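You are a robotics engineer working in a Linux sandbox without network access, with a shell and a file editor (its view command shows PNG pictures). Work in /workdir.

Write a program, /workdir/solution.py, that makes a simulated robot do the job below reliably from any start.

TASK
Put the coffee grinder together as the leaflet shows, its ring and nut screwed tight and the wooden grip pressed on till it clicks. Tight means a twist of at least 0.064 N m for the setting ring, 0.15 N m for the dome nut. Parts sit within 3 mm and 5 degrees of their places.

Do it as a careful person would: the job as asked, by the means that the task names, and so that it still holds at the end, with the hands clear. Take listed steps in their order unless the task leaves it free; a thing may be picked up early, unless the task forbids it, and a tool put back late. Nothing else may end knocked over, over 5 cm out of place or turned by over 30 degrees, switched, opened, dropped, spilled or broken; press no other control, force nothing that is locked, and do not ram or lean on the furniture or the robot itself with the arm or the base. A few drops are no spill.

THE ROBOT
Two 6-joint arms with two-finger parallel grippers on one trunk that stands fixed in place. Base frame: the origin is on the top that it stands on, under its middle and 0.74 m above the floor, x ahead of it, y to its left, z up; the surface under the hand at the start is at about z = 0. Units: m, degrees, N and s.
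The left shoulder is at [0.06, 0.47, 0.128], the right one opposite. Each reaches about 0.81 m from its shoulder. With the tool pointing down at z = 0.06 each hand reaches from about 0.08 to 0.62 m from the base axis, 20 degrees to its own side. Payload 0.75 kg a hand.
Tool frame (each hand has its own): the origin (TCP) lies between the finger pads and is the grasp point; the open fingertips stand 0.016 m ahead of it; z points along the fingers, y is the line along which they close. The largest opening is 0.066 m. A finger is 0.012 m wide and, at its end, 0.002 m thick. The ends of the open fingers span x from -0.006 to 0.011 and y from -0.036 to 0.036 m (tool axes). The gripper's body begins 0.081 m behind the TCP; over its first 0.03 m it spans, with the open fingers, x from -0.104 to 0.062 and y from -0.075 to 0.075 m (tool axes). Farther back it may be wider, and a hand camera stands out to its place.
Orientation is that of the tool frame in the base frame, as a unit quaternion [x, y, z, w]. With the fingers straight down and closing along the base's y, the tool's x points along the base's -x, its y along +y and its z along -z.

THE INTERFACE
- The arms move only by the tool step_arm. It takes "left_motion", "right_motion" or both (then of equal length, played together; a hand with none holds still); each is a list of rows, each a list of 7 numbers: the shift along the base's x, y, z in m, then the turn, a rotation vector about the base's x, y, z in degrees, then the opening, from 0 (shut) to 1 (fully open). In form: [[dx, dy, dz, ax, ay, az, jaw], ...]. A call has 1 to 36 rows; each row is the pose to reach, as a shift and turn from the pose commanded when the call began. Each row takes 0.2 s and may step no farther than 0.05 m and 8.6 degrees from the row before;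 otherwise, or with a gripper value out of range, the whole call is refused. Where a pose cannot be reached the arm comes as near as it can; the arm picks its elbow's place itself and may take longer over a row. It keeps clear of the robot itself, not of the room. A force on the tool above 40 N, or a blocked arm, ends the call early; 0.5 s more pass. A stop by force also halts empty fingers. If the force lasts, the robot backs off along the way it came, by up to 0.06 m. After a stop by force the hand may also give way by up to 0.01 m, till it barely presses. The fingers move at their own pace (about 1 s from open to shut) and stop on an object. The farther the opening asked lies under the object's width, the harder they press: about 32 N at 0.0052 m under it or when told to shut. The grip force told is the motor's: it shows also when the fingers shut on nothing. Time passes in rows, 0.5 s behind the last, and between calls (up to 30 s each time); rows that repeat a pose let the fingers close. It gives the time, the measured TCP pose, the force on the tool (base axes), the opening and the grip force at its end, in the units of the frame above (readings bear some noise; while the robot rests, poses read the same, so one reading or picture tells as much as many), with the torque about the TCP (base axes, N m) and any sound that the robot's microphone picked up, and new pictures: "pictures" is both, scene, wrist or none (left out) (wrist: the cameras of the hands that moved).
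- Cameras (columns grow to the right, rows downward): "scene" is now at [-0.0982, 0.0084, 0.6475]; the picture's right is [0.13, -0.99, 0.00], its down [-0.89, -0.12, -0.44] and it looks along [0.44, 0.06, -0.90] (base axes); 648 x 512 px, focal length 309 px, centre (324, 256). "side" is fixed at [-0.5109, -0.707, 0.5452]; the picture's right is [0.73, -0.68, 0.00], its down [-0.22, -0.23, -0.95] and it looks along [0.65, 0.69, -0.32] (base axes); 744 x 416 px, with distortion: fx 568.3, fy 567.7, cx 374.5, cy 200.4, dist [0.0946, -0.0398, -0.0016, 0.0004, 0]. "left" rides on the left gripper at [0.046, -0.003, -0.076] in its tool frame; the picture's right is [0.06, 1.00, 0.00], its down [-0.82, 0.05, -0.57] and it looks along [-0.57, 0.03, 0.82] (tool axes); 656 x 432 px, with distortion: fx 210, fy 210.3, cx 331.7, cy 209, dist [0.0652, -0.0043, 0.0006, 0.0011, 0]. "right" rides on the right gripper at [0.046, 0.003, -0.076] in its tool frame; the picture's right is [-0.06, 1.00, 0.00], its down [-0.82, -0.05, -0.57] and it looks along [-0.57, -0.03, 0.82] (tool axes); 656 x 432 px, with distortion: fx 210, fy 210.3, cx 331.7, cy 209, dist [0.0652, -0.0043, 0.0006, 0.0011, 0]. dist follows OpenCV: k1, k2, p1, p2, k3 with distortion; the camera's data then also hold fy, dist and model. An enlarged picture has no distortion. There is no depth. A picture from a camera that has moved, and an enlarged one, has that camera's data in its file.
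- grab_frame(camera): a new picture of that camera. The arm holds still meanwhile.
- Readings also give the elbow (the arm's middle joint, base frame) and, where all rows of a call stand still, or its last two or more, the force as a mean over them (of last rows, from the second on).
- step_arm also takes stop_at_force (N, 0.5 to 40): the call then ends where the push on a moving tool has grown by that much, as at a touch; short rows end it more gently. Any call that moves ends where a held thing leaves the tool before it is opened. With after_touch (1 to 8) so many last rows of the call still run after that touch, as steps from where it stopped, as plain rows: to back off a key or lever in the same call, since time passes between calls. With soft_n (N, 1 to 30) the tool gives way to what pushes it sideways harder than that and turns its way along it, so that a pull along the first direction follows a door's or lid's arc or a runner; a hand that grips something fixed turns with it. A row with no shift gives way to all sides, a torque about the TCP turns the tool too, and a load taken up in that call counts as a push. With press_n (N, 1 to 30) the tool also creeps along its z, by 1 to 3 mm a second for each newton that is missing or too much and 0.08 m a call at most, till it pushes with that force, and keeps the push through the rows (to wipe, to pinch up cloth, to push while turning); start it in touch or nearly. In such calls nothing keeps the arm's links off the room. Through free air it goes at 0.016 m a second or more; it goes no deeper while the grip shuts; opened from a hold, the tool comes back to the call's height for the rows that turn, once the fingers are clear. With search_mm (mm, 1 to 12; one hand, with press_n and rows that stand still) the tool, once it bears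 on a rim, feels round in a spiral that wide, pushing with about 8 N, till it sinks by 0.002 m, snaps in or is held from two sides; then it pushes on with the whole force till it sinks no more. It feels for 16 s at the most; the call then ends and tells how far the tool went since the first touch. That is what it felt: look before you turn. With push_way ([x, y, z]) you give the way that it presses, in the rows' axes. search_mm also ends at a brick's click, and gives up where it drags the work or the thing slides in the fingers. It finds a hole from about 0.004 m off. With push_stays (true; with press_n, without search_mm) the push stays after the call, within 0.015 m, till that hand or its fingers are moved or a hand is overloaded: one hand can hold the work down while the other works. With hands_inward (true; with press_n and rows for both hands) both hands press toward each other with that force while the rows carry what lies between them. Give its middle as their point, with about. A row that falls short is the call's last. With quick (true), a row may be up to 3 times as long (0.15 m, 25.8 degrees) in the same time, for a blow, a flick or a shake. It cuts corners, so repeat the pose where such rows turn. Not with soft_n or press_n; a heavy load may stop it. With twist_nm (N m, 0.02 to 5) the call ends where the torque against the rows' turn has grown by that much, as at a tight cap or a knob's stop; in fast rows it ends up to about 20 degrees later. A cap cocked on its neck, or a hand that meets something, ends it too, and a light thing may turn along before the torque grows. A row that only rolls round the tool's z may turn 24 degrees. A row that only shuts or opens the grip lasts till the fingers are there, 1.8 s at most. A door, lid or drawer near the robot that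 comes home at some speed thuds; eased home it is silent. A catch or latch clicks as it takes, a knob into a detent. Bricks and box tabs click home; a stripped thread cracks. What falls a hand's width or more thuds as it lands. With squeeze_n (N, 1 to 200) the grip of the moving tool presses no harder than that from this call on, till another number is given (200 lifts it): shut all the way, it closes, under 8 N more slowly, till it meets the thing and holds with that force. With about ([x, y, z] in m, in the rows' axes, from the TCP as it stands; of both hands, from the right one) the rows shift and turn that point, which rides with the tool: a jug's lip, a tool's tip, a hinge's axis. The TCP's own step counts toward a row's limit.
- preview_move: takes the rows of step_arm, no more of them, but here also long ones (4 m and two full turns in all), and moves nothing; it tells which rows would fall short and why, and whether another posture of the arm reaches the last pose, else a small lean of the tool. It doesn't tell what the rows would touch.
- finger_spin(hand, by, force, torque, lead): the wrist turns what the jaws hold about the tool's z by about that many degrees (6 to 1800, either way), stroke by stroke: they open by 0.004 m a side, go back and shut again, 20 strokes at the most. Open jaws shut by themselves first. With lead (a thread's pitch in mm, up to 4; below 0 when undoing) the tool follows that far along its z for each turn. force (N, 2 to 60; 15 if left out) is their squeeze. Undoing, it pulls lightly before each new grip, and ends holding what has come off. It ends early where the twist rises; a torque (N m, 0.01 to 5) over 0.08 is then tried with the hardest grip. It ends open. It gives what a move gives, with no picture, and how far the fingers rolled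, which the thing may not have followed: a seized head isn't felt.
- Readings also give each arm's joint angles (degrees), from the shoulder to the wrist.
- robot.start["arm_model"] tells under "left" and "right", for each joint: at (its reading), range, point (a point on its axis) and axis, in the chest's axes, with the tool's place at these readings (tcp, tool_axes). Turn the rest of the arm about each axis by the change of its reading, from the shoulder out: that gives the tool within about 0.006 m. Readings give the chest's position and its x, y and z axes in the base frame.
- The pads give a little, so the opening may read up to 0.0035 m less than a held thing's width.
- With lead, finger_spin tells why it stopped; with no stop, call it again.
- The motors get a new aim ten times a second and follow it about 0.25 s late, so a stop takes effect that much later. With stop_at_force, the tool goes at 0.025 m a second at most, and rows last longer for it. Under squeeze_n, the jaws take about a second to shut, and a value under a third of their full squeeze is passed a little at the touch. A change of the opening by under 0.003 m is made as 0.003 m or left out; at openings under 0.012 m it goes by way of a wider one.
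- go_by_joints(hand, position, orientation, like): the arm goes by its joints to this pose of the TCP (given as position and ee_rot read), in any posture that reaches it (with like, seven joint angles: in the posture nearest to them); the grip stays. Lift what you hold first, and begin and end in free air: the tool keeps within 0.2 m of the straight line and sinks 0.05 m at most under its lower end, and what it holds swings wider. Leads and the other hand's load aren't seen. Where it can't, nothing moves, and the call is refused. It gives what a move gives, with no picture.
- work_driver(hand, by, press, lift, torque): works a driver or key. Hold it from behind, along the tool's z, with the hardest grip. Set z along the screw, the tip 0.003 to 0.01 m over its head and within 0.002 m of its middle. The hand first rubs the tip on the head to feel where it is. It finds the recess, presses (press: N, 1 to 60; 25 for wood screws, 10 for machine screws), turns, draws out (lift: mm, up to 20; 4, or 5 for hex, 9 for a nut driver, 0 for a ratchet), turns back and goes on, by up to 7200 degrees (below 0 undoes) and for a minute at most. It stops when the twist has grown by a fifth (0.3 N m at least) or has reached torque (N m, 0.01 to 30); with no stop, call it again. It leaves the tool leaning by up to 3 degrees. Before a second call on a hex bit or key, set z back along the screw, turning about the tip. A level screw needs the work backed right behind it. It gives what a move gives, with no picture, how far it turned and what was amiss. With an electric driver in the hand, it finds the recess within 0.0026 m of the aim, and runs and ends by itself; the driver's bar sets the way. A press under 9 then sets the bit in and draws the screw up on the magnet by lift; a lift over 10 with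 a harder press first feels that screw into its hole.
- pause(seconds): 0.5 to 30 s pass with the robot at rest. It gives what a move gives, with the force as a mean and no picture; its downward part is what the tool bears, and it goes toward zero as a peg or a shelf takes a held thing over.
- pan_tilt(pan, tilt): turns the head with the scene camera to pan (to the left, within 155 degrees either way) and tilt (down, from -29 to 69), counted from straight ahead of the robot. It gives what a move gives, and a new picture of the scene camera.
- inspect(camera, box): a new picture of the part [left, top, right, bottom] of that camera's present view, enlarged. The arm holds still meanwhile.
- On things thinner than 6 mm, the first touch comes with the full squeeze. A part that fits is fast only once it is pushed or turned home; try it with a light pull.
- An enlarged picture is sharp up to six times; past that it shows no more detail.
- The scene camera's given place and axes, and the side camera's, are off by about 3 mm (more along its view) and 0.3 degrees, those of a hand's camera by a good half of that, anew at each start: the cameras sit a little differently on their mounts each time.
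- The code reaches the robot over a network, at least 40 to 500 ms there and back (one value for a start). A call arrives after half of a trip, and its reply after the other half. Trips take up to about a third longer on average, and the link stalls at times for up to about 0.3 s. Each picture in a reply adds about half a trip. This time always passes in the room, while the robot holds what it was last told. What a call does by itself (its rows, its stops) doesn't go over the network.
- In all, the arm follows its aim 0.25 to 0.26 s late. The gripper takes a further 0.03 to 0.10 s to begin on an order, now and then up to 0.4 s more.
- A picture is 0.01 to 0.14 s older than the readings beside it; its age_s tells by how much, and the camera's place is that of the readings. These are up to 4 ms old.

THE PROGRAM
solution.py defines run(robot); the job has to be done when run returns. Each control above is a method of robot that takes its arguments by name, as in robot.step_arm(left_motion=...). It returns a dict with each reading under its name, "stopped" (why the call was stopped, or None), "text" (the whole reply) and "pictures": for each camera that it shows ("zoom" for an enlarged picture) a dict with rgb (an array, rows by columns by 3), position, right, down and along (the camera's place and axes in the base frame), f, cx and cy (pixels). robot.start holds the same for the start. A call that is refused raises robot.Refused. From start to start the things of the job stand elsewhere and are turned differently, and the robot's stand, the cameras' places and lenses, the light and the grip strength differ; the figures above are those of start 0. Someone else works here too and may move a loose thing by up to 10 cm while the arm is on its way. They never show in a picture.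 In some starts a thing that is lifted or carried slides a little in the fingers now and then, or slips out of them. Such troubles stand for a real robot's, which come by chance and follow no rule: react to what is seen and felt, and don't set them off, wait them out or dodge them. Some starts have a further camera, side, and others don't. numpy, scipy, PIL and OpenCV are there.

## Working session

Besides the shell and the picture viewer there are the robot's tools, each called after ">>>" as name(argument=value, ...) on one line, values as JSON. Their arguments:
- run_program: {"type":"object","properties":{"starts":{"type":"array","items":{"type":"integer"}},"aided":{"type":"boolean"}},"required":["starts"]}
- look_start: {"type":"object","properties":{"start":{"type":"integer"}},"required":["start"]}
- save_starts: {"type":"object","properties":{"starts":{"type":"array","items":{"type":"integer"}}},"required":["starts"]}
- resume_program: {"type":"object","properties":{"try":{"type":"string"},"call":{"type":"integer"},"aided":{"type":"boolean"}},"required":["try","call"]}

Start 0 reads:
t: 0.0
left_position: [0.2992, 0.1906, 0.3026]
left_ee_rot: [0.001, 1.0, 0.004, -0.003]
left_contact_force: [0.6, 0.3, 0.4]
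left_wrist_torque: [0.03, 0.0, 0.02]
left_grip_width: 0.066
left_grip_force: 0.0
left_joint angles: [49.5, 3.9, 0.0, 70.8, 0.0, 105.9, 49.4]
left_elbow: [0.112, 0.4089, 0.423]
right_position: [0.2752, -0.0915, 0.2892]
right_ee_rot: [0.0, 1.0, -0.005, -0.003]
right_contact_force: [-0.6, 0.2, 0.4]
right_wrist_torque: [0.02, -0.02, -0.01]
right_grip_width: 0.066
right_grip_force: 0.1
right_joint angles: [60.4, 19.0, 0.0, 52.2, 0.0, 109.5, 60.3]
right_elbow: [0.1361, -0.3362, 0.3919]
chest position: [0.0001, -0.0001, 0.1279]
chest axes: [[1.0, -0.0004, 0.0], [0.0004, 1.0, 0.0], [0.0, 0.0, 1.0]]
head pan, tilt: [7.8, 63.6]
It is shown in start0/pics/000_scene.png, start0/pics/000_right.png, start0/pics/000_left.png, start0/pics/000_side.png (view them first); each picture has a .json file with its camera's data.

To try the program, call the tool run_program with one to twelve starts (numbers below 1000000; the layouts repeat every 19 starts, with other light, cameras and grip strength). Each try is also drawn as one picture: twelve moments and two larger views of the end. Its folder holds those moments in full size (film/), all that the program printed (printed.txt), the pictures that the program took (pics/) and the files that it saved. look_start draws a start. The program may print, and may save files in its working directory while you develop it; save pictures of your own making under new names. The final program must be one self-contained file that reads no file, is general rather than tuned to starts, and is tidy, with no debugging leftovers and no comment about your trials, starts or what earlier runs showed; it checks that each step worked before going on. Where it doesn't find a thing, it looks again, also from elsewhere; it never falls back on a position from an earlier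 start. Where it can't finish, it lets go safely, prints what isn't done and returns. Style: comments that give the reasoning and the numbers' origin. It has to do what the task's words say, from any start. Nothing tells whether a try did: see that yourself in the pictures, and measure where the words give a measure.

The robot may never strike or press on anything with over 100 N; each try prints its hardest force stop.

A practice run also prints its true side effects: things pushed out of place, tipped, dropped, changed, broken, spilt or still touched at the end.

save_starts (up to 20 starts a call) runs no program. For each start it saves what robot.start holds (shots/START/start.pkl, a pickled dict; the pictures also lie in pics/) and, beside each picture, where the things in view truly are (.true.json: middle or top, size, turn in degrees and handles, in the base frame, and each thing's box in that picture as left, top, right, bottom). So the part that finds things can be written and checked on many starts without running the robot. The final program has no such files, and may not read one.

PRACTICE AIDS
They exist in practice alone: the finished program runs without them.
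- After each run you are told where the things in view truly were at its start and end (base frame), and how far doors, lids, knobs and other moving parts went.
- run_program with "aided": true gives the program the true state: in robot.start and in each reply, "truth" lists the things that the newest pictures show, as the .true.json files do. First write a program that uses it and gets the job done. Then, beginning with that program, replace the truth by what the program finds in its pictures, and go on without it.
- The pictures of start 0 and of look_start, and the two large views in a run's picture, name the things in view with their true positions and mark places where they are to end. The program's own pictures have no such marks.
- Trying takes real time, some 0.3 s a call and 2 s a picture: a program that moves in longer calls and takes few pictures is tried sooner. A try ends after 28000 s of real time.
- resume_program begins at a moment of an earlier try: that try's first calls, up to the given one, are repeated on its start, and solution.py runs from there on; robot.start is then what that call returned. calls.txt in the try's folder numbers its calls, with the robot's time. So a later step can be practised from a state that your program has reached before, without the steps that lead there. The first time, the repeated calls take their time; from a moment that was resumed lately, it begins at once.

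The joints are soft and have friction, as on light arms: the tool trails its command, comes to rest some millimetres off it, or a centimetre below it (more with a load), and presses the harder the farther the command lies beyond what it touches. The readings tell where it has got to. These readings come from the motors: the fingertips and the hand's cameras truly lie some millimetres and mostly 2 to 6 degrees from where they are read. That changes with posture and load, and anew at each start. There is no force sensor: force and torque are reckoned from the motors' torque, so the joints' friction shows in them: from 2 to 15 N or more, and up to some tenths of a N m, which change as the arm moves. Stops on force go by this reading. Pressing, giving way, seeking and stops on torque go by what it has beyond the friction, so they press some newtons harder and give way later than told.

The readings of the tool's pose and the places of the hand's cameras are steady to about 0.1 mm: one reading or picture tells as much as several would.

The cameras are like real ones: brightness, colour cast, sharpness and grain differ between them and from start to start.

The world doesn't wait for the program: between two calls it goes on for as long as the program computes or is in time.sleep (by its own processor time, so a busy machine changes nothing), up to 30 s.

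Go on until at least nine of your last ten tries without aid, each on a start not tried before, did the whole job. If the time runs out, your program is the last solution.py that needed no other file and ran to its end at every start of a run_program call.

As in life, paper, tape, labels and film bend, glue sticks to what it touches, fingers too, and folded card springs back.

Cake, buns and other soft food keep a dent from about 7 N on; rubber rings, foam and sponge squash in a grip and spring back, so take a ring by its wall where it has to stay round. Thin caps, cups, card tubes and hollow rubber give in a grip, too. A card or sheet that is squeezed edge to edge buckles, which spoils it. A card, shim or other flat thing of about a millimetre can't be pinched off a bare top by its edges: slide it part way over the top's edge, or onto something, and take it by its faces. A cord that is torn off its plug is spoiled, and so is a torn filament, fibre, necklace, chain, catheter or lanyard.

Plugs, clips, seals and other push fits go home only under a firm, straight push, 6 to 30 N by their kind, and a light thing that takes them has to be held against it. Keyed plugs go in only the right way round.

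```bash
cd /workdir; ls -laR . | head -50; cat start0/pics/*.json; nproc; free -g; python3 -V; pip list 2>/dev/null
```

```text
.:
total 16
drwxr-xr-x  4 agent agent 4096 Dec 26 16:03 .
drwxr-xr-x 22 root  root  4096 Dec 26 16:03 ..
drwxr-xr-x  2 agent agent 4096 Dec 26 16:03 pics
drwxr-xr-x  3 agent agent 4096 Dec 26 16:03 start0

./pics:
total 8
drwxr-xr-x 2 agent agent 4096 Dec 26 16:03 .
drwxr-xr-x 4 agent agent 4096 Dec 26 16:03 ..

./start0:
total 12
drwxr-xr-x 3 agent agent 4096 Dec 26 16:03 .
drwxr-xr-x 4 agent agent 4096 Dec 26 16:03 ..
drwxr-xr-x 2 agent agent 4096 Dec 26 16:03 pics

./start0/pics:
total 1968
drwxr-xr-x 2 agent agent   4096 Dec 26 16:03 .
drwxr-xr-x 3 agent agent   4096 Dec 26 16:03 ..
-rw-r--r-- 1 agent agent    274 Jan  1  1970 000_left.json
-rw-r--r-- 1 agent agent 443553 Jan  1  1970 000_left.png
-rw-r--r-- 1 agent agent    277 Jan  1  1970 000_right.json
-rw-r--r-- 1 agent agent 453837 Jan  1  1970 000_right.png
-rw-r--r-- 1 agent agent    197 Jan  1  1970 000_scene.json
-rw-r--r-- 1 agent agent 562628 Jan  1  1970 000_scene.png
-rw-r--r-- 1 agent agent    276 Jan  1  1970 000_side.json
-rw-r--r-- 1 agent agent 523182 Jan  1  1970 000_side.png
{"position": [0.252, 0.1881, 0.3784], "right": [-0.0587, 0.9982, 0.0092], "down": [0.8196, 0.0429, 0.5712], "along": [0.5699, 0.041, -0.8207], "f": 210.0, "cx": 331.7, "cy": 209.0, "fy": 210.3, "dist": [0.0652, -0.0043, 0.0006, 0.0011, 0], "model": "radial", "age_s": 0.018}{"position": [0.2287, -0.0886, 0.3657], "right": [0.0596, 0.9982, -0.0096], "down": [0.8198, -0.0434, 0.571], "along": [0.5695, -0.042, -0.8209], "f": 210.0, "cx": 331.7, "cy": 209.0, "fy": 210.3, "dist": [0.0652, -0.0043, 0.0006, 0.0011, 0], "model": "radial", "age_s": 0.022}{"position": [-0.0982, 0.0084, 0.6475], "right": [0.1349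, -0.9909, 0.0], "down": [-0.8876, -0.1208, -0.4445], "along": [0.4404, 0.06, -0.8958], "f": 309.4, "cx": 324.0, "cy": 256.0, "age_s": 0.029}{"position": [-0.5109, -0.707, 0.5452], "right": [0.7293, -0.6842, 0.0], "down": [-0.2186, -0.233, -0.9476], "along": [0.6484, 0.6911, -0.3195], "f": 568.3, "cx": 374.5, "cy": 200.4, "fy": 567.7, "dist": [0.0946, -0.0398, -0.0016, 0.0004, 0], "model": "radial", "age_s": 0.02}2
               total        used        free      shared  buff/cache   available
Mem:               3           0           3           0           0           3
Swap:              0           0           0
Python 3.13.15
```

View /workdir/start0/pics/000_scene.png

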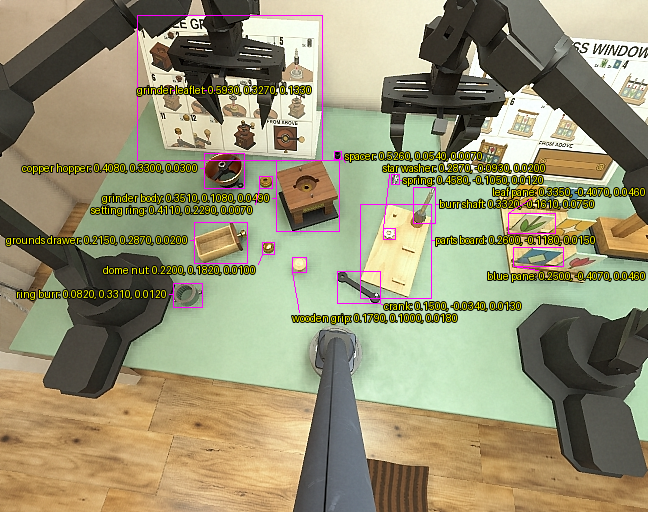

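View /workdir/start0/pics/000_right.png

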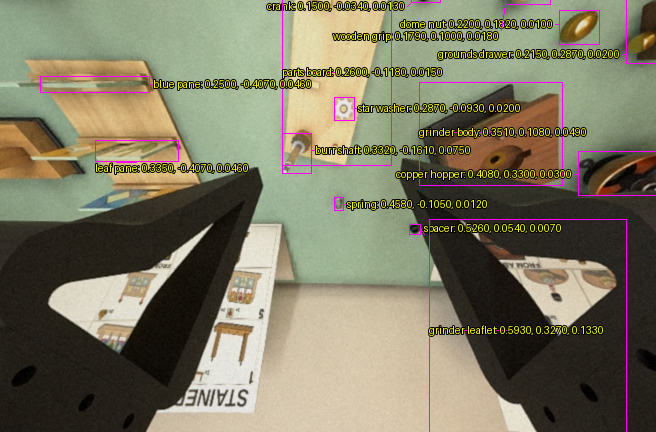

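View /workdir/start0/pics/000_left.png

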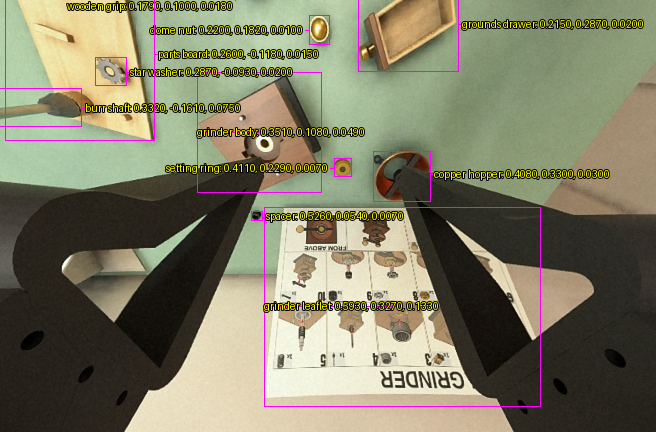

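View /workdir/start0/pics/000_side.png

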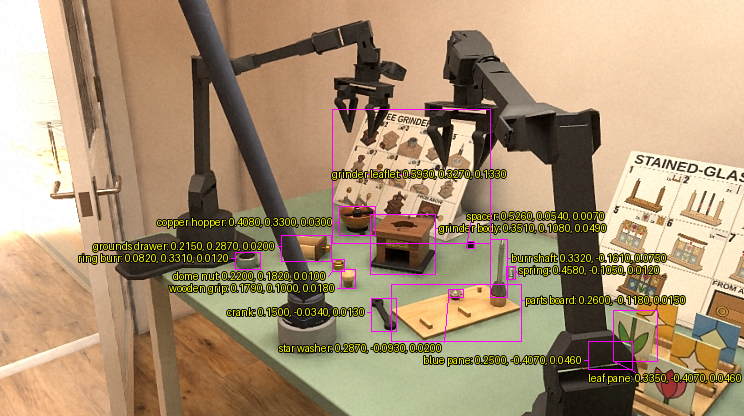

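>>> save_starts(starts=[0,1,2,3,4,5,6,7,8,9,10,11,12,13,14,15,16,17,18])

```text
shots/0: start.pkl, pics/000_scene.true.json, pics/000_right.true.json, pics/000_left.true.json, pics/000_side.true.json
shots/1: start.pkl, pics/000_scene.true.json, pics/000_right.true.json, pics/000_left.true.json, pics/000_side.true.json
shots/2: start.pkl, pics/000_scene.true.json, pics/000_right.true.json, pics/000_left.true.json, pics/000_side.true.json
shots/3: start.pkl, pics/000_scene.true.json, pics/000_right.true.json, pics/000_left.true.json, pics/000_side.true.json
shots/4: start.pkl, pics/000_scene.true.json, pics/000_right.true.json, pics/000_left.true.json, pics/000_side.true.json
shots/5: start.pkl, pics/000_scene.true.json, pics/000_right.true.json, pics/000_left.true.json, pics/000_side.true.json
shots/6: start.pkl, pics/000_scene.true.json, pics/000_right.true.json, pics/000_left.true.json, pics/000_side.true.json
shots/7: start.pkl, pics/000_scene.true.json, pics/000_right.true.json, pics/000_left.true.json, pics/000_side.true.json
shots/8: start.pkl, pics/000_scene.true.json, pics/000_right.true.json, pics/000_left.true.json, pics/000_side.true.json
shots/9: start.pkl, pics/000_scene.true.json, pics/000_right.true.json, pics/000_left.true.json, pics/000_side.true.json
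shots/10: start.pkl, pics/000_scene.true.json, pics/000_right.true.json, pics/000_left.true.json, pics/000_side.true.json
shots/11: start.pkl, pics/000_scene.true.json, pics/000_right.true.json, pics/000_left.true.json, pics/000_side.true.json
shots/12: start.pkl, pics/000_scene.true.json, pics/000_right.true.json, pics/000_left.true.json, pics/000_side.true.json
shots/13: start.pkl, pics/000_scene.true.json, pics/000_right.true.json, pics/000_left.true.json, pics/000_side.true.json
shots/14: start.pkl, pics/000_scene.true.json, pics/000_right.true.json, pics/000_left.true.json, pics/000_side.true.json
shots/15: start.pkl, pics/000_scene.true.json, pics/000_right.true.json, pics/000_left.true.json, pics/000_side.true.json
shots/16: start.pkl, pics/000_scene.true.json, pics/000_right.true.json, pics/000_left.true.json, pics/000_side.true.json
shots/17: start.pkl, pics/000_scene.true.json, pics/000_right.true.json, pics/000_left.true.json, pics/000_side.true.json
shots/18: start.pkl, pics/000_scene.true.json, pics/000_right.true.json, pics/000_left.true.json, pics/000_side.true.json
```

```bash
cd /workdir; python3 -c "
import numpy, scipy, cv2, PIL
print(numpy.__version__, scipy.__version__, cv2.__version__, PIL.__version__)
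"; python3 -c "help('modules')" 2>/dev/null | tail -80; which gcc g++ cc clang
```

```text
2.3.5 1.16.1 4.12.0 12.3.0
__future__          _string             fileinput           resource
__hello__           _strptime           fnmatch             rlcompleter
__phello__          _struct             fractions           robot_link
_abc                _suggestions        fsspec              runpy
_aix_support        _symtable           ftplib              sched
_android_support    _sysconfig          functools           scipy
_apple_support      _sysconfigdata__linux_x86_64-linux-gnu gc                  secrets
_ast                _testbuffer         genericpath         select
_asyncio            _testcapi           getopt              selectors
_bisect             _testclinic         getpass             shelve
_blake2             _testclinic_limited gettext             shlex
_bz2                _testexternalinspection glfw                shutil
_codecs             _testimportmultiple glob                signal
_codecs_cn          _testinternalcapi   graphlib            site
_codecs_hk          _testlimitedcapi    grp                 smtplib
_codecs_iso2022     _testmultiphase     gzip                socket
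_codecs_jp          _testsinglephase    hashlib             socketserver
_codecs_kr          _thread             heapq               sqlite3
_codecs_tw          _threading_local    hmac                sre_compile
_collections        _tokenize           html                sre_constants
_collections_abc    _tracemalloc        http                sre_parse
_colorize           _typing             idlelib             ssl
_compat_pickle      _uuid               imaplib             stat
_compression        _warnings           importlib           statistics
_contextvars        _weakref            importlib_resources string
_csv                _weakrefset         inspect             stringprep
_ctypes             _xxtestfuzz         io                  struct
_ctypes_test        _zoneinfo           ipaddress           subprocess
_curses             abc                 itertools           symtable
_curses_panel       absl                json                sys
_datetime           antigravity         keyword             sysconfig
_dbm                argparse            linecache           syslog
_decimal            array               locale              tabnanny
_elementtree        ast                 logging             tarfile
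_functools          asyncio             lzma                tempfile
_gdbm               atexit              mailbox             termios
_hashlib            base64              marshal             test
_heapq              bdb                 math                textwrap
_imp                binascii            mimetypes           this
_interpchannels     bisect              mmap                threading
_interpqueues       builtins            modulefinder        time
_interpreters       bz2                 mujoco              timeit
_io                 cProfile            multiprocessing     tkinter
_ios_support        calendar            netrc               token
_json               cmath               ntpath              tokenize
_locale             cmd                 nturl2path          tomllib
_lsprof             code                numbers             trace
_lzma               codecs              numpy               traceback
_markupbase         codeop              opcode              tracemalloc
_md5                collections         operator            tty
_multibytecodec     colorsys            optparse            turtle
_multiprocessing    compileall          os                  turtledemo
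_opcode             concurrent          pathlib             types
_opcode_metadata    configparser        pdb                 typing
_operator           contextlib          pickle              typing_extensions
_osx_support        contextvars         pickletools         unicodedata
_pickle             copy                pkgutil             unittest
_posixshmem         copyreg             platform            urllib
_posixsubprocess    csv                 plistlib            uuid
_py_abc             ctypes              poplib              venv
_pydatetime         curses              posix               warnings
_pydecimal          cv2                 posixpath           wave
_pyio               dataclasses         pprint              weakref
_pylong             datetime            profile             webbrowser
_pyrepl             dbm                 pstats              wsgiref
_queue              decimal             pty                 xml
_random             difflib             pwd                 xmlrpc
_sha1               dis                 py_compile          xxlimited
_sha2               doctest             pyclbr              xxlimited_35
_sha3               email               pydoc               xxsubtype
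_signal             encodings           pydoc_data          zipapp
_sitebuiltins       ensurepip           pyexpat             zipfile
_socket             enum                queue               zipimport
_sqlite3            errno               quopri              zipp
_sre                etils               random              zlib
_ssl                faulthandler        re                  zoneinfo

Enter any module name to get more help.  Or, type "modules spam" to search
for modules whose name or summary contain the string "spam".
which: no gcc in (/usr/local/sbin:/usr/local/bin:/usr/sbin:/usr/bin:/sbin:/bin)
which: no g++ in (/usr/local/sbin:/usr/local/bin:/usr/sbin:/usr/bin:/sbin:/bin)
which: no cc in (/usr/local/sbin:/usr/local/bin:/usr/sbin:/usr/bin:/sbin:/bin)
which: no clang in (/usr/local/sbin:/usr/local/bin:/usr/sbin:/usr/bin:/sbin:/bin)
```

```bash
cd /workdir; cat shots/0/pics/000_scene.true.json; echo; python3 -c "
import pickle
d=pickle.load(open('shots/0/start.pkl','rb'))
for k,v in d.items():
    if k=='pictures':
        for c,p in v.items(): print(c,{a:(b.shape if hasattr(b,'shape') and a=='rgb' else b) for a,b in p.items()})
    else: print(k,repr(v))
"
```

```text
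{"time_s": 0.0, "things": [{"name": "grinder body", "centre": [0.351, 0.108, 0.049], "size": [0.12, 0.12, 0.098], "yaw": -63.0, "tilt": 0, "foot_top_z": [0.0, 0.098], "box": [276, 160, 339, 231]}, {"name": "grounds drawer", "centre": [0.215, 0.287, 0.02], "size": [0.06, 0.113, 0.04], "yaw": 30.0, "tilt": 0, "foot_top_z": [0.0, 0.04], "box": [194, 222, 247, 263]}, {"name": "ring burr", "centre": [0.082, 0.331, 0.012], "size": [0.059, 0.046, 0.024], "yaw": -63.0, "tilt": 0, "foot_top_z": [0.0, 0.024], "box": [173, 283, 202, 307]}, {"name": "burr shaft", "centre": [0.332, -0.161, 0.075], "size": [0.03, 0.03, 0.134], "yaw": -104.0, "tilt": 0, "foot_top_z": [0.008, 0.142], "box": [413, 187, 435, 223]}, {"name": "spring", "centre": [0.458, -0.105, 0.012], "size": [0.016, 0.016, 0.024], "yaw": 55.0, "tilt": 0, "foot_top_z": [0.0, 0.024], "box": [391, 174, 399, 184]}, {"name": "copper hopper", "centre": [0.408, 0.33, 0.03], "size": [0.094, 0.094, 0.06], "yaw": -23.0, "tilt": 0, "foot_top_z": [0.0, 0.06], "box": [204, 153, 244, 188]}, {"name": "star washer", "centre": [0.287, -0.093, 0.02], "size": [0.028, 0.028, 0.004], "yaw": -104.0, "tilt": 0, "foot_top_z": [0.018, 0.022], "box": [383, 228, 395, 239]}, {"name": "spacer", "centre": [0.526, 0.054, 0.007], "size": [0.018, 0.018, 0.013], "yaw": -111.0, "tilt": 0, "foot_top_z": [0.0, 0.013], "box": [334, 151, 341, 159]}, {"name": "crank", "centre": [0.15, -0.034, 0.013], "size": [0.108, 0.024, 0.025], "yaw": -118.0, "tilt": 0, "foot_top_z": [0.0, 0.025], "box": [337, 271, 380, 303]}, {"name": "setting ring", "centre": [0.411, 0.229, 0.007], "size": [0.032, 0.03, 0.013], "yaw": 106.0, "tilt": 0, "foot_top_z": [0.0, 0.013], "box": [259, 176, 272, 188]}, {"name": "dome nut", "centre": [0.22, 0.182, 0.01], "size": [0.026, 0.026, 0.019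], "yaw": 87.0, "tilt": 0, "foot_top_z": [0.0, 0.019], "box": [262, 242, 274, 254]}, {"name": "wooden grip", "centre": [0.179, 0.1, 0.018], "size": [0.031, 0.031, 0.036], "yaw": 140.0, "tilt": 0, "foot_top_z": [0.0, 0.036], "box": [292, 257, 306, 272]}, {"name": "parts board", "centre": [0.26, -0.118, 0.015], "size": [0.11, 0.22, 0.029], "yaw": -104.0, "tilt": 0, "foot_top_z": [0.0, 0.029], "box": [360, 204, 431, 298]}, {"name": "grinder leaflet", "centre": [0.593, 0.327, 0.133], "size": [0.42, 0.193, 0.265], "yaw": -88.0, "tilt": 0, "foot_top_z": [0.0, 0.265], "box": [137, 15, 322, 160]}, {"name": "blue pane", "centre": [0.25, -0.407, 0.046], "size": [0.06, 0.004, 0.076], "yaw": -90.0, "tilt": 0, "foot_top_z": [0.008, 0.084], "box": [513, 247, 563, 266]}, {"name": "leaf pane", "centre": [0.335, -0.407, 0.046], "size": [0.06, 0.004, 0.076], "yaw": -90.0, "tilt": 0, "foot_top_z": [0.008, 0.084], "box": [508, 213, 555, 233]}]}
stopped None
text 't: 0.0\nleft_position: [0.2992, 0.1906, 0.3026]\nleft_ee_rot: [0.001, 1.0, 0.004, -0.003]\nleft_contact_force: [0.6, 0.3, 0.4]\nleft_wrist_torque: [0.03, 0.0, 0.02]\nleft_grip_width: 0.066\nleft_grip_force: 0.0\nleft_joint angles: [49.5, 3.9, 0.0, 70.8, 0.0, 105.9, 49.4]\nleft_elbow: [0.112, 0.4089, 0.423]\nright_position: [0.2752, -0.0915, 0.2892]\nright_ee_rot: [0.0, 1.0, -0.005, -0.003]\nright_contact_force: [-0.6, 0.2, 0.4]\nright_wrist_torque: [0.02, -0.02, -0.01]\nright_grip_width: 0.066\nright_grip_force: 0.1\nright_joint angles: [60.4, 19.0, 0.0, 52.2, 0.0, 109.5, 60.3]\nright_elbow: [0.1361, -0.3362, 0.3919]\nchest position: [0.0001, -0.0001, 0.1279]\nchest axes: [[1.0, -0.0004, 0.0], [0.0004, 1.0, 0.0], [0.0, 0.0, 1.0]]\nhead pan, tilt: [7.8, 63.6]'
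t 0.0
left_position [0.2992, 0.1906, 0.3026]
left_ee_rot [0.001, 1.0, 0.004, -0.003]
left_contact_force [0.6, 0.3, 0.4]
left_wrist_torque [0.03, 0.0, 0.02]
left_grip_width 0.066
left_grip_force 0.0
left_joint angles [49.5, 3.9, 0.0, 70.8, 0.0, 105.9, 49.4]
left_elbow [0.112, 0.4089, 0.423]
right_position [0.2752, -0.0915, 0.2892]
right_ee_rot [0.0, 1.0, -0.005, -0.003]
right_contact_force [-0.6, 0.2, 0.4]
right_wrist_torque [0.02, -0.02, -0.01]
right_grip_width 0.066
right_grip_force 0.1
right_joint angles [60.4, 19.0, 0.0, 52.2, 0.0, 109.5, 60.3]
right_elbow [0.1361, -0.3362, 0.3919]
chest position [0.0001, -0.0001, 0.1279]
chest axes [[1.0, -0.0004, 0.0], [0.0004, 1.0, 0.0], [0.0, 0.0, 1.0]]
head pan, tilt [7.8, 63.6]
scene {'position': array([-0.0982,  0.0084,  0.6475]), 'right': array([ 0.1349, -0.9909,  0.    ]), 'down': array([-0.8876, -0.1208, -0.4445]), 'along': array([ 0.4404,  0.06  , -0.8958]), 'f': 309.4, 'cx': 324.0, 'cy': 256.0, 'age_s': 0.029, 'rgb': (512, 648, 3)}
right {'position': array([ 0.2287, -0.0886,  0.3657]), 'right': array([ 0.0596,  0.9982, -0.0096]), 'down': array([ 0.8198, -0.0434,  0.571 ]), 'along': array([ 0.5695, -0.042 , -0.8209]), 'f': 210.0, 'cx': 331.7, 'cy': 209.0, 'fy': 210.3, 'dist': array([ 0.0652, -0.0043,  0.0006,  0.0011,  0.    ]), 'model': 'radial', 'age_s': 0.022, 'rgb': (432, 656, 3)}
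left {'position': array([0.252 , 0.1881, 0.3784]), 'right': array([-0.0587,  0.9982,  0.0092]), 'down': array([0.8196, 0.0429, 0.5712]), 'along': array([ 0.5699,  0.041 , -0.8207]), 'f': 210.0, 'cx': 331.7, 'cy': 209.0, 'fy': 210.3, 'dist': array([ 0.0652, -0.0043,  0.0006,  0.0011,  0.    ]), 'model': 'radial', 'age_s': 0.018, 'rgb': (432, 656, 3)}
side {'position': array([-0.5109, -0.707 ,  0.5452]), 'right': array([ 0.7293, -0.6842,  0.    ]), 'down': array([-0.2186, -0.233 , -0.9476]), 'along': array([ 0.6484,  0.6911, -0.3195]), 'f': 568.3, 'cx': 374.5, 'cy': 200.4, 'fy': 567.7, 'dist': array([ 0.0946, -0.0398, -0.0016,  0.0004,  0.    ]), 'model': 'radial', 'age_s': 0.02, 'rgb': (416, 744, 3)}
arm_model {'left': {'at': [49.46, 3.95, 0.0, 70.76, -0.04, 105.86, 49.36], 'range': [[-175.0, 175.0], [-104.0, 70.0], [0.0, 0.0], [2.0, 178.0], [-175.0, 175.0], [-105.0, 126.0], [-175.0, 175.0]], 'point': [[0.06, 0.47, -0.048], [0.06, 0.47, 0.0], [0.06, 0.47, 0.0], [0.112, 0.4092, 0.2952], [0.2374, 0.2625, 0.348], [0.3001, 0.1892, 0.3743], [0.2995, 0.1901, 0.2696]], 'axis': [[0.0, 0.0, -1.0], [0.7599, 0.65, 0.0], [0.0, 0.0, 0.0], [0.7599, 0.65, 0.0], [-0.627, 0.733, -0.2638], [0.7598, 0.6501, 0.0006], [0.006, -0.0079, 1.0]], 'slides': [False, False, False, False, False, False, False], 'tcp': [0.299, 0.1908, 0.1746], 'tool_axes': [[-1.0, 0.0007, 0.0052], [0.0008, 1.0, 0.0079], [-0.0052, 0.0079, -1.0]]}, 'right': {'at': [60.38, 18.99, 0.0, 52.23, 0.01, 109.48, 60.31], 'range': [[-175.0, 175.0], [-104.0, 70.0], [0.0, 0.0], [2.0, 178.0], [-175.0, 175.0], [-105.0, 126.0], [-175.0, 175.0]], 'point': [[0.06, -0.47, -0.048], [0.06, -0.47, 0.0], [0.06, -0.47, 0.0], [0.1361, -0.3362, 0.2643], [0.2296, -0.1716, 0.3287], [0.2764, -0.0893, 0.3609], [0.2758, -0.0904, 0.2562]], 'axis': [[0.0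, 0.0, 1.0], [-0.8694, 0.4942, 0.0], [0.0, 0.0, 0.0], [-0.8694, 0.4942, 0.0], [0.4679, 0.8231, 0.322], [-0.8694, 0.4941, 0.0001], [-0.0061, -0.0105, -0.9999]], 'slides': [False, False, False, False, False, False, False], 'tcp': [0.2753, -0.0914, 0.1612], 'tool_axes': [[-1.0, -0.0004, 0.0053], [-0.0005, 0.9999, -0.0105], [-0.0053, -0.0105, -0.9999]]}}
```

```bash
cd /workdir; cat > solution.py <<'EOF'
import numpy as np, pickle
from PIL import Image
def run(robot):
    n=8
    L=[[-0.1*(i+1)/n,0.0,0.08*(i+1)/n,0,0,0,1] for i in range(n)]
    L=[[0.0*(i+1)/n,-0.25*(i+1)/n,0.0,0,0,0,1] for i in range(n)]
    R=[[0.0*(i+1)/n,-0.25*(i+1)/n,0.0,0,0,0,1] for i in range(n)]
    r=robot.step_arm(left_motion=L,right_motion=R,pictures='both')
    print(r['text'])
    r=robot.pan_tilt(pan=24,tilt=36)
    print(r['text'])
    p=r['pictures']['scene']
    def proj(X):
        d=np.array(X)-p['position']; z=d@p['along']
        return p['cx']+p['f']*(d@p['right'])/z, p['cy']+p['f']*(d@p['down'])/z
    u,v=proj([0.593,0.327,0.133])
    print(u,v)
    r=robot.inspect(camera='scene',box=[int(u-100),int(v-75),int(u+100),int(v+75)])
    print(r['text'], {k:(v.shape if k=='rgb' else v) for k,v in r['pictures']['zoom'].items()})
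    for du in (-45,45):
        for dv in (-30,30):
            r=robot.inspect(camera='scene',box=[int(u+du-54),int(v+dv-42),int(u+du+54),int(v+dv+42)])
EOF
python3 - <<'EOF'
import json,glob
import numpy as np
for s in range(19):
    d={}
    for f in glob.glob(f'/workdir/shots/{s}/pics/*.true.json'):
        for t in json.load(open(f))['things']: d[t['name']]=t
    print('---',s)
    print('; '.join(f"{n}: {t['centre'][0]:.3f},{t['centre'][1]:.3f},{t['centre'][2]:.3f} y{t['yaw']:.0f} t{t['tilt']}" for n,t in sorted(d.items())))
EOF
```

```text
--- 0
blue pane: 0.250,-0.407,0.046 y-90 t0; burr shaft: 0.332,-0.161,0.075 y-104 t0; copper hopper: 0.408,0.330,0.030 y-23 t0; crank: 0.150,-0.034,0.013 y-118 t0; dome nut: 0.220,0.182,0.010 y87 t0; grinder body: 0.351,0.108,0.049 y-63 t0; grinder leaflet: 0.593,0.327,0.133 y-88 t0; grounds drawer: 0.215,0.287,0.020 y30 t0; leaf pane: 0.335,-0.407,0.046 y-90 t0; parts board: 0.260,-0.118,0.015 y-104 t0; ring burr: 0.082,0.331,0.012 y-63 t0; setting ring: 0.411,0.229,0.007 y106 t0; spacer: 0.526,0.054,0.007 y-111 t0; spring: 0.458,-0.105,0.012 y55 t0; star washer: 0.287,-0.093,0.020 y-104 t0; wooden grip: 0.179,0.100,0.018 y140 t0
--- 1
amber pane: 0.420,-0.407,0.046 y-90 t0; burr shaft: 0.422,-0.164,0.075 y-88 t0; copper hopper: 0.409,0.399,0.030 y-21 t0; crank: 0.305,-0.219,0.013 y11 t0; dome nut: 0.464,0.005,0.010 y-117 t0; grinder body: 0.327,0.189,0.049 y117 t0; grinder leaflet: 0.605,0.337,0.133 y-88 t0; grounds drawer: 0.121,0.075,0.020 y-103 t0; leaf pane: 0.335,-0.407,0.046 y-90 t0; parts board: 0.341,-0.142,0.015 y-88 t0; ring burr: 0.229,0.522,0.012 y-5 t0; setting ring: 0.182,-0.012,0.007 y6 t0; spacer: 0.465,0.231,0.007 y-154 t0; spring: 0.492,-0.149,0.012 y31 t0; star washer: 0.360,-0.112,0.020 y-88 t0; wooden grip: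 0.432,0.070,0.018 y54 t0
--- 2
amber pane: 0.370,-0.457,0.046 y-90 t0; blue pane: 0.370,-0.543,0.046 y-90 t0; burr shaft: 0.340,-0.168,0.075 y-92 t0; copper hopper: 0.317,0.341,0.030 y-46 t0; crank: 0.464,-0.191,0.013 y113 t0; dome nut: 0.352,-0.260,0.010 y24 t0; grinder body: 0.285,0.039,0.049 y-51 t0; grounds drawer: 0.173,0.339,0.020 y84 t0; leaf pane: 0.285,-0.457,0.046 y-90 t0; ring burr: 0.135,0.228,0.012 y-114 t0; setting ring: 0.055,-0.103,0.007 y-17 t0; spacer: 0.402,0.051,0.007 y-140 t0; spring: 0.117,-0.134,0.012 y17 t0; star washer: 0.283,-0.111,0.020 y-92 t0; window leaflet: 0.559,-0.490,0.133 y-90 t0; wooden grip: 0.134,-0.015,0.018 y153 t0
--- 3
amber pane: 0.370,-0.457,0.046 y-90 t0; burr shaft: 0.243,-0.251,0.075 y-96 t0; copper hopper: 0.353,0.216,0.030 y6 t0; crank: 0.461,-0.201,0.013 y4 t0; dome nut: 0.129,0.003,0.010 y-83 t0; grinder body: 0.216,0.126,0.049 y-86 t0; grinder leaflet: 0.559,0.290,0.133 y-90 t0; grounds drawer: 0.154,0.274,0.020 y-70 t0; leaf pane: 0.285,-0.457,0.046 y-90 t0; parts board: 0.166,-0.217,0.015 y-96 t0; ring burr: 0.019,0.301,0.012 y-138 t0; setting ring: 0.341,0.044,0.007 y52 t0; spacer: 0.080,0.033,0.007 y-161 t0; spring: 0.358,-0.155,0.012 y144 t0; star washer: 0.189,-0.190,0.020 y-96 t0; wooden grip: 0.254,-0.027,0.018 y82 t0
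--- 4
amber pane: 0.420,-0.407,0.046 y-90 t0; blue pane: 0.250,-0.407,0.046 y-90 t0; burr shaft: 0.366,-0.239,0.075 y-115 t0; copper hopper: 0.415,0.359,0.030 y-146 t0; crank: 0.214,0.006,0.013 y-169 t0; dome nut: 0.474,0.056,0.010 y-1 t0; grinder body: 0.366,0.140,0.049 y-82 t0; grounds drawer: 0.238,0.354,0.020 y108 t0; leaf pane: 0.335,-0.407,0.046 y-90 t0; parts board: 0.304,-0.182,0.015 y-115 t0; ring burr: 0.234,0.466,0.012 y167 t0; setting ring: 0.191,0.172,0.007 y123 t0; spacer: 0.221,0.071,0.007 y37 t0; spring: 0.414,0.034,0.012 y124 t0; star washer: 0.335,-0.164,0.020 y-115 t0; wooden grip: 0.476,-0.050,0.018 y4 t0
--- 5
amber pane: 0.370,-0.407,0.046 y-90 t0; burr shaft: 0.359,-0.153,0.075 y-84 t0; copper hopper: 0.326,0.373,0.030 y-89 t0; crank: 0.452,-0.084,0.013 y146 t0; dome nut: 0.148,0.205,0.010 y-3 t0; grinder body: 0.315,0.027,0.049 y-7 t0; grinder leaflet: 0.528,0.249,0.133 y-92 t0; grounds drawer: 0.255,0.175,0.020 y-109 t0; leaf pane: 0.285,-0.407,0.046 y-90 t0; parts board: 0.277,-0.137,0.015 y-84 t0; ring burr: 0.202,0.527,0.012 y38 t0; setting ring: 0.481,0.003,0.007 y91 t0; spacer: 0.127,-0.091,0.007 y-171 t0; spring: 0.175,-0.125,0.020 y-174 t0; star washer: 0.293,-0.105,0.020 y-84 t0; wooden grip: 0.063,0.095,0.018 y-81 t0
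--- 6
blue pane: 0.250,-0.507,0.046 y-90 t0; burr shaft: 0.415,-0.275,0.075 y-90 t0; copper hopper: 0.318,0.171,0.030 y76 t0; crank: 0.308,-0.352,0.013 y14 t0; dome nut: 0.348,-0.089,0.010 y86 t0; grinder body: 0.267,0.018,0.049 y-100 t0; grinder leaflet: 0.598,0.200,0.133 y-86 t0; grounds drawer: 0.285,0.328,0.020 y107 t0; leaf pane: 0.335,-0.507,0.046 y-90 t0; parts board: 0.335,-0.250,0.015 y-90 t0; ring burr: 0.429,0.253,0.012 y-69 t0; setting ring: 0.179,0.260,0.007 y90 t0; spacer: 0.394,-0.061,0.007 y173 t0; spring: 0.196,-0.172,0.012 y51 t0; star washer: 0.355,-0.220,0.020 y-90 t0; wooden grip: 0.130,-0.159,0.018 y75 t0
--- 7
blue pane: 0.250,-0.407,0.046 y-90 t0; burr shaft: 0.496,-0.160,0.075 y-127 t0; copper hopper: 0.422,0.289,0.030 y-32 t0; crank: 0.391,-0.117,0.021 y66 t0; dome nut: 0.087,0.062,0.010 y144 t0; grinder body: 0.264,0.134,0.049 y-19 t0; grinder leaflet: 0.609,0.340,0.133 y-90 t0; grounds drawer: 0.191,0.281,0.020 y-105 t0; leaf pane: 0.335,-0.407,0.046 y-90 t0; parts board: 0.447,-0.092,0.015 y-127 t0; ring burr: 0.223,0.455,0.012 y-177 t0; setting ring: 0.392,0.186,0.007 y-143 t0; spacer: 0.384,0.068,0.007 y165 t0; spring: 0.283,0.017,0.012 y116 t0; star washer: 0.481,-0.080,0.020 y-127 t0; wooden grip: 0.402,-0.311,0.018 y-150 t0
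--- 8
amber pane: 0.420,-0.407,0.046 y-90 t0; blue pane: 0.250,-0.407,0.046 y-90 t0; burr shaft: 0.335,-0.133,0.075 y-95 t0; copper hopper: 0.420,0.346,0.030 y-3 t0; crank: 0.159,0.117,0.013 y20 t0; dome nut: 0.272,-0.205,0.010 y149 t0; grinder body: 0.332,0.085,0.049 y-15 t0; grounds drawer: 0.247,0.241,0.020 y-38 t0; leaf pane: 0.335,-0.407,0.046 y-90 t0; parts board: 0.257,-0.102,0.015 y-95 t0; ring burr: 0.296,0.491,0.012 y13 t0; setting ring: 0.416,-0.170,0.007 y-145 t0; spacer: 0.073,-0.101,0.007 y90 t0; spring: 0.414,-0.058,0.012 y-155 t0; star washer: 0.280,-0.073,0.020 y-95 t0; wooden grip: 0.382,0.220,0.018 y-129 t0
--- 9
amber pane: 0.420,-0.407,0.046 y-90 t0; blue pane: 0.250,-0.407,0.046 y-90 t0; burr shaft: 0.429,-0.164,0.075 y-85 t0; copper hopper: 0.425,0.223,0.030 y-98 t0; crank: 0.186,-0.018,0.013 y-172 t0; dome nut: 0.333,-0.284,0.010 y-7 t0; grinder body: 0.319,0.083,0.049 y-84 t0; grounds drawer: 0.235,0.255,0.020 y89 t0; leaf pane: 0.335,-0.407,0.046 y-90 t0; parts board: 0.348,-0.145,0.015 y-85 t0; ring burr: 0.157,0.339,0.012 y128 t0; setting ring: 0.503,0.007,0.007 y44 t0; spacer: 0.376,-0.278,0.007 y-4 t0; spring: 0.423,-0.014,0.012 y125 t0; star washer: 0.365,-0.114,0.020 y-85 t0; wooden grip: 0.280,-0.026,0.018 y52 t0
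--- 10
amber pane: 0.335,-0.393,0.046 y-90 t0; blue pane: 0.420,-0.393,0.046 y-90 t0; burr shaft: 0.394,-0.078,0.075 y-89 t0; copper hopper: 0.389,0.404,0.030 y145 t0; crank: 0.274,0.075,0.013 y118 t0; dome nut: 0.181,0.110,0.010 y19 t0; grinder body: 0.145,0.236,0.049 y68 t0; grounds drawer: 0.412,0.136,0.020 y128 t0; leaf pane: 0.335,-0.307,0.046 y-90 t0; ring burr: 0.319,0.561,0.012 y0 t0; setting ring: 0.312,0.253,0.007 y175 t0; spacer: 0.418,0.035,0.007 y-163 t0; spring: 0.373,0.281,0.012 y-115 t0; star washer: 0.333,-0.024,0.020 y-89 t0; tulip pane: 0.250,-0.393,0.046 y-90 t0; wooden grip: 0.267,-0.186,0.018 y-35 t0
--- 11
amber pane: 0.370,-0.457,0.046 y-90 t0; burr shaft: 0.375,-0.218,0.075 y-93 t0; copper hopper: 0.376,0.352,0.030 y-45 t0; crank: 0.165,0.033,0.013 y112 t0; dome nut: 0.264,-0.338,0.010 y-129 t0; grinder body: 0.292,0.051,0.049 y8 t0; grinder leaflet: 0.559,0.290,0.133 y-90 t0; grounds drawer: 0.119,0.173,0.020 y-165 t0; leaf pane: 0.285,-0.457,0.046 y-90 t0; parts board: 0.296,-0.189,0.015 y-93 t0; ring burr: 0.258,0.277,0.012 y-96 t0; setting ring: 0.325,0.203,0.007 y28 t0; spacer: 0.270,-0.075,0.007 y32 t0; spring: 0.399,-0.098,0.012 y-177 t0; star washer: 0.318,-0.160,0.020 y-93 t0; wooden grip: 0.460,-0.057,0.018 y-180 t0
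--- 12
amber pane: 0.420,-0.407,0.046 y-90 t0; blue pane: 0.250,-0.407,0.046 y-90 t0; burr shaft: 0.390,-0.246,0.075 y-112 t0; copper hopper: 0.275,0.480,0.030 y152 t0; crank: 0.228,-0.183,0.029 y159 t18; dome nut: 0.300,0.030,0.010 y135 t0; grinder body: 0.201,0.162,0.049 y-178 t0; grounds drawer: 0.259,0.314,0.020 y-78 t0; leaf pane: 0.335,-0.407,0.046 y-90 t0; parts board: 0.325,-0.193,0.015 y-112 t0; ring burr: 0.122,0.301,0.012 y161 t0; setting ring: 0.528,0.098,0.007 y-164 t0; spacer: 0.347,0.178,0.007 y36 t0; spring: 0.465,0.072,0.012 y-82 t0; star washer: 0.355,-0.172,0.020 y-112 t0; wooden grip: 0.424,0.299,0.018 y5 t0
--- 13
amber pane: 0.285,-0.343,0.046 y-90 t0; blue pane: 0.370,-0.343,0.046 y-90 t0; burr shaft: 0.324,-0.034,0.075 y-97 t0; copper hopper: 0.343,0.559,0.030 y107 t0; crank: 0.467,0.004,0.013 y-167 t0; dome nut: 0.299,-0.120,0.010 y-27 t0; grinder body: 0.327,0.197,0.049 y119 t0; grinder leaflet: 0.553,0.496,0.133 y-89 t0; grounds drawer: 0.107,0.320,0.020 y96 t0; ring burr: 0.118,0.615,0.012 y-133 t0; setting ring: 0.272,0.381,0.007 y-62 t0; spacer: 0.101,0.246,0.007 y-158 t0; spring: 0.478,0.202,0.012 y36 t0; star washer: 0.271,0.028,0.020 y-97 t0; tulip pane: 0.200,-0.343,0.046 y-90 t0; wooden grip: 0.291,-0.174,0.018 y72 t0
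--- 14
amber pane: 0.420,-0.357,0.046 y-90 t0; blue pane: 0.250,-0.357,0.046 y-90 t0; burr shaft: 0.349,-0.156,0.075 y-87 t0; copper hopper: 0.233,0.549,0.030 y-11 t0; crank: 0.212,-0.250,0.013 y-91 t0; dome nut: 0.444,0.145,0.010 y-35 t0; grinder body: 0.177,0.096,0.049 y118 t0; grounds drawer: 0.361,0.220,0.020 y172 t0; leaf pane: 0.335,-0.357,0.046 y-90 t0; parts board: 0.268,-0.136,0.015 y-87 t0; ring burr: 0.236,0.240,0.012 y137 t0; setting ring: 0.328,0.109,0.007 y-67 t0; spacer: 0.464,0.022,0.007 y-60 t0; spring: 0.292,-0.017,0.012 y65 t0; star washer: 0.286,-0.105,0.020 y-87 t0; wooden grip: 0.449,0.089,0.018 y-52 t0
--- 15
amber pane: 0.370,-0.357,0.046 y-90 t0; burr shaft: 0.294,-0.197,0.075 y-111 t0; copper hopper: 0.336,0.251,0.030 y118 t0; crank: 0.132,-0.065,0.020 y144 t8; dome nut: 0.222,-0.007,0.010 y-102 t0; grinder body: 0.195,0.210,0.049 y178 t0; grinder leaflet: 0.536,0.345,0.133 y-91 t0; grounds drawer: 0.342,0.472,0.020 y-93 t0; leaf pane: 0.285,-0.357,0.046 y-90 t0; parts board: 0.228,-0.146,0.015 y-111 t0; ring burr: 0.196,0.342,0.012 y-95 t0; setting ring: 0.233,0.096,0.007 y-78 t0; spacer: 0.420,0.081,0.007 y174 t0; spring: 0.157,0.073,0.012 y178 t0; star washer: 0.257,-0.125,0.020 y-111 t0; wooden grip: 0.339,0.023,0.018 y32 t0
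--- 16
blue pane: 0.250,-0.507,0.046 y-90 t0; burr shaft: 0.511,-0.099,0.075 y-62 t0; copper hopper: 0.403,0.083,0.030 y58 t0; crank: 0.332,-0.229,0.017 y88 t7; dome nut: 0.477,-0.278,0.010 y26 t0; grinder body: 0.201,-0.012,0.049 y126 t0; grinder leaflet: 0.596,0.244,0.133 y-88 t0; grounds drawer: 0.361,0.254,0.020 y-6 t0; leaf pane: 0.335,-0.507,0.046 y-90 t0; parts board: 0.429,-0.115,0.015 y-62 t0; ring burr: 0.144,0.231,0.012 y45 t0; setting ring: 0.239,0.181,0.007 y14 t0; spacer: 0.424,-0.326,0.007 y47 t0; spring: 0.353,-0.353,0.012 y171 t0; star washer: 0.433,-0.079,0.020 y-62 t0; wooden grip: 0.192,-0.266,0.018 y-45 t0
--- 17
blue pane: 0.250,-0.407,0.046 y-90 t0; burr shaft: 0.368,-0.195,0.075 y-112 t0; copper hopper: 0.349,0.144,0.030 y-3 t0; crank: 0.283,-0.222,0.013 y173 t0; dome nut: 0.385,0.018,0.010 y3 t0; grinder body: 0.396,0.332,0.049 y-29 t0; grinder leaflet: 0.597,0.393,0.133 y-89 t0; grounds drawer: 0.203,0.425,0.020 y-10 t0; leaf pane: 0.335,-0.407,0.046 y-90 t0; parts board: 0.304,-0.141,0.015 y-112 t0; ring burr: 0.200,0.148,0.012 y-75 t0; setting ring: 0.201,0.068,0.007 y66 t0; spacer: 0.356,-0.024,0.007 y-92 t0; spring: 0.330,0.024,0.012 y-45 t0; star washer: 0.334,-0.121,0.020 y-112 t0; wooden grip: 0.514,0.137,0.018 y-50 t0
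--- 18
amber pane: 0.370,-0.457,0.046 y-90 t0; burr shaft: 0.338,-0.290,0.075 y-119 t0; copper hopper: 0.340,0.394,0.030 y-168 t0; crank: 0.259,-0.159,0.021 y-138 t0; dome nut: 0.121,-0.085,0.010 y-70 t0; grinder body: 0.314,0.076,0.049 y34 t0; grinder leaflet: 0.547,0.260,0.133 y-90 t0; grounds drawer: 0.039,0.228,0.020 y49 t0; leaf pane: 0.285,-0.457,0.046 y-90 t0; parts board: 0.280,-0.229,0.015 y-119 t0; ring burr: 0.305,0.225,0.012 y-68 t0; setting ring: 0.187,0.231,0.007 y-118 t0; spacer: 0.454,-0.052,0.007 y-15 t0; spring: 0.401,-0.069,0.012 y59 t0; star washer: 0.312,-0.212,0.020 y-119 t0; wooden grip: 0.158,0.024,0.018 y-140 t0
```

>>> run_program(starts=[0])

```text
start 0: the program ran to its end; ended at 5 s after 7 calls; force stops 0; side effects: none; picture: runs/002_start0/film.png
truly, at the start (base frame, m): grinder body middle [0.351, 0.108, 0.049], turned -63.0 degrees; grounds drawer middle [0.215, 0.287, 0.02], turned 30.0 degrees; ring burr middle [0.082, 0.331, 0.012], turned -63.0 degrees; burr shaft middle [0.332, -0.161, 0.075], turned -104.0 degrees; spring middle [0.458, -0.105, 0.012], turned 55.0 degrees; copper hopper middle [0.408, 0.33, 0.03], turned -23.0 degrees; star washer middle [0.287, -0.093, 0.02], turned -104.0 degrees; spacer middle [0.526, 0.054, 0.007], turned -111.0 degrees; crank middle [0.15, -0.034, 0.013], turned -118.0 degrees; setting ring middle [0.411, 0.229, 0.007], turned 106.0 degrees; dome nut middle [0.22, 0.182, 0.01], turned 87.0 degrees; wooden grip middle [0.179, 0.1, 0.018], turned 140.0 degrees; parts board middle [0.26, -0.118, 0.015], turned -104.0 degrees; grinder leaflet middle [0.593, 0.327, 0.133], turned -88.0 degrees; blue pane middle [0.25, -0.407, 0.046], turned -90.0 degrees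; leaf pane middle [0.335, -0.407, 0.046], turned -90.0 degrees
truly, at the end (base frame, m): grinder body middle [0.351, 0.108, 0.049], turned -63.0 degrees; grounds drawer middle [0.215, 0.287, 0.02], turned 30.0 degrees; ring burr middle [0.082, 0.331, 0.012], turned -63.0 degrees; burr shaft middle [0.332, -0.161, 0.075], turned -104.0 degrees; spring middle [0.458, -0.105, 0.012], turned 55.0 degrees; copper hopper middle [0.408, 0.33, 0.03], turned -23.0 degrees; star washer middle [0.287, -0.093, 0.02], turned -104.0 degrees; spacer middle [0.526, 0.054, 0.007], turned -111.0 degrees; crank middle [0.15, -0.034, 0.013], turned -118.0 degrees; setting ring middle [0.411, 0.229, 0.007], turned 106.0 degrees; dome nut middle [0.22, 0.182, 0.01], turned 87.0 degrees; wooden grip middle [0.179, 0.1, 0.018], turned 140.0 degrees; blue pane middle [0.25, -0.407, 0.046], turned -90.0 degrees; leaf pane middle [0.335, -0.407, 0.046], turned -90.0 degrees; parts board middle [0.26, -0.118, 0.015], turned -104.0 degrees; amber pane middle [0.42, -0.407, 0.046], turned -90.0 degrees
t: 1.6
left_position: [0.3049, 0.0501, 0.3006]
left_ee_rot: [0.001, 1.0, -0.018, 0.01]
left_contact_force: [-2.7, 4.6, -8.7]
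left_wrist_torque: [-2.03, -1.18, -0.02]
left_grip_width: 0.066
left_grip_force: 0.0
left_joint angles: [59.7, 38.7, 0.0, 15.6, 0.0, 123.3, 59.6]
left_elbow: [0.178, 0.2681, 0.325]
left hand out of reach, approached as far as the arm can: row 5 (row 5: joint 5 at its end (1 is at the shoulder); short by 0.023 m and 0.0 degrees)
right_position: [0.2748, -0.2472, 0.2898]
right_ee_rot: [0.0, 1.0, -0.007, -0.005]
right_contact_force: [3.8, 3.5, 3.3]
right_wrist_torque: [-0.12, 0.07, -0.01]
right_grip_width: 0.066
right_grip_force: 0.1
right_joint angles: [46.1, -7.8, 0.0, 87.0, -0.1, 101.8, 46.0]
right_elbow: [0.073, -0.4569, 0.4329]
left joints allow a turn about the tool's z of: [230.0, -110.0]
right joints allow a turn about the tool's z of: [130.0, -220.0]
chest position: [0.0001, -0.0001, 0.1279]
chest axes: [[1.0, 0.0, 0.0], [0.0, 1.0, 0.0], [0.0, 0.0, 1.0]]
head pan, tilt: [7.8, 63.6]
t: 3.3
left_position: [0.3053, 0.0494, 0.3026]
left_ee_rot: [0.001, 1.0, -0.023, 0.014]
left_contact_force: [-1.0, 3.6, -6.9]
left_wrist_torque: [-2.05, -1.19, 0.02]
left_grip_width: 0.066
left_grip_force: 0.1
left_joint angles: [59.7, 38.9, 0.0, 14.8, 0.0, 123.3, 59.6]
left_elbow: [0.178, 0.267, 0.324]
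right_position: [0.2748, -0.248, 0.2893]
right_ee_rot: [0.0, 1.0, -0.008, -0.006]
right_contact_force: [2.6, 4.4, 3.1]
right_wrist_torque: [-0.08, 0.11, 0.01]
right_grip_width: 0.066
right_grip_force: 0.1
right_joint angles: [46.0, -7.9, 0.0, 87.2, -0.1, 101.8, 45.9]
right_elbow: [0.0721, -0.4571, 0.4329]
chest position: [0.0001, -0.0001, 0.1279]
chest axes: [[1.0, 0.0, 0.0], [0.0, 1.0, 0.0], [0.0, 0.0, 1.0]]
head pan, tilt: [24.0, 36.1]
326.72699603847263 260.5574580474119
3.24 times; it has an f, cx and cy of its own {'position': array([-0.0801,  0.0356,  0.6843]), 'right': array([ 0.4074, -0.9132,  0.    ]), 'down': array([-0.5378, -0.2399, -0.8082]), 'along': array([ 0.7381,  0.3293, -0.5888]), 'f': 1002.6, 'cx': 317.5, 'cy': 243.0, 'age_s': 0.025, 'rgb': (512, 648, 3)}
```

```bash
cd /workdir; ls -R runs/002_start0; cat runs/002_start0/calls.txt
```

```text
runs/002_start0:
calls.txt
film
film.png
pics
printed.txt
solution.py

runs/002_start0/film:
00_0s.png
01_0s.png
02_2s.png
03_2s.png
04_2s.png
05_2s.png
06_3s.png
07_3s.png
08_3s.png
09_3s.png
10_5s.png
11_5s.png

runs/002_start0/pics:
000_left.json
000_left.png
000_right.json
000_right.png
000_scene.json
000_scene.png
000_side.json
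000_side.png
001_left.json
001_left.png
001_right.json
001_right.png
001_scene.json
001_scene.png
002_scene.json
002_scene.png
003_zoom.json
003_zoom.png
004_zoom.json
004_zoom.png
005_zoom.json
005_zoom.png
006_zoom.json
006_zoom.png
007_zoom.json
007_zoom.png
1 1.6 s step_arm
2 3.3 s pan_tilt
3 3.5 s inspect
4 3.8 s inspect
5 4.0 s inspect
6 4.2 s inspect
7 4.4 s inspect
```

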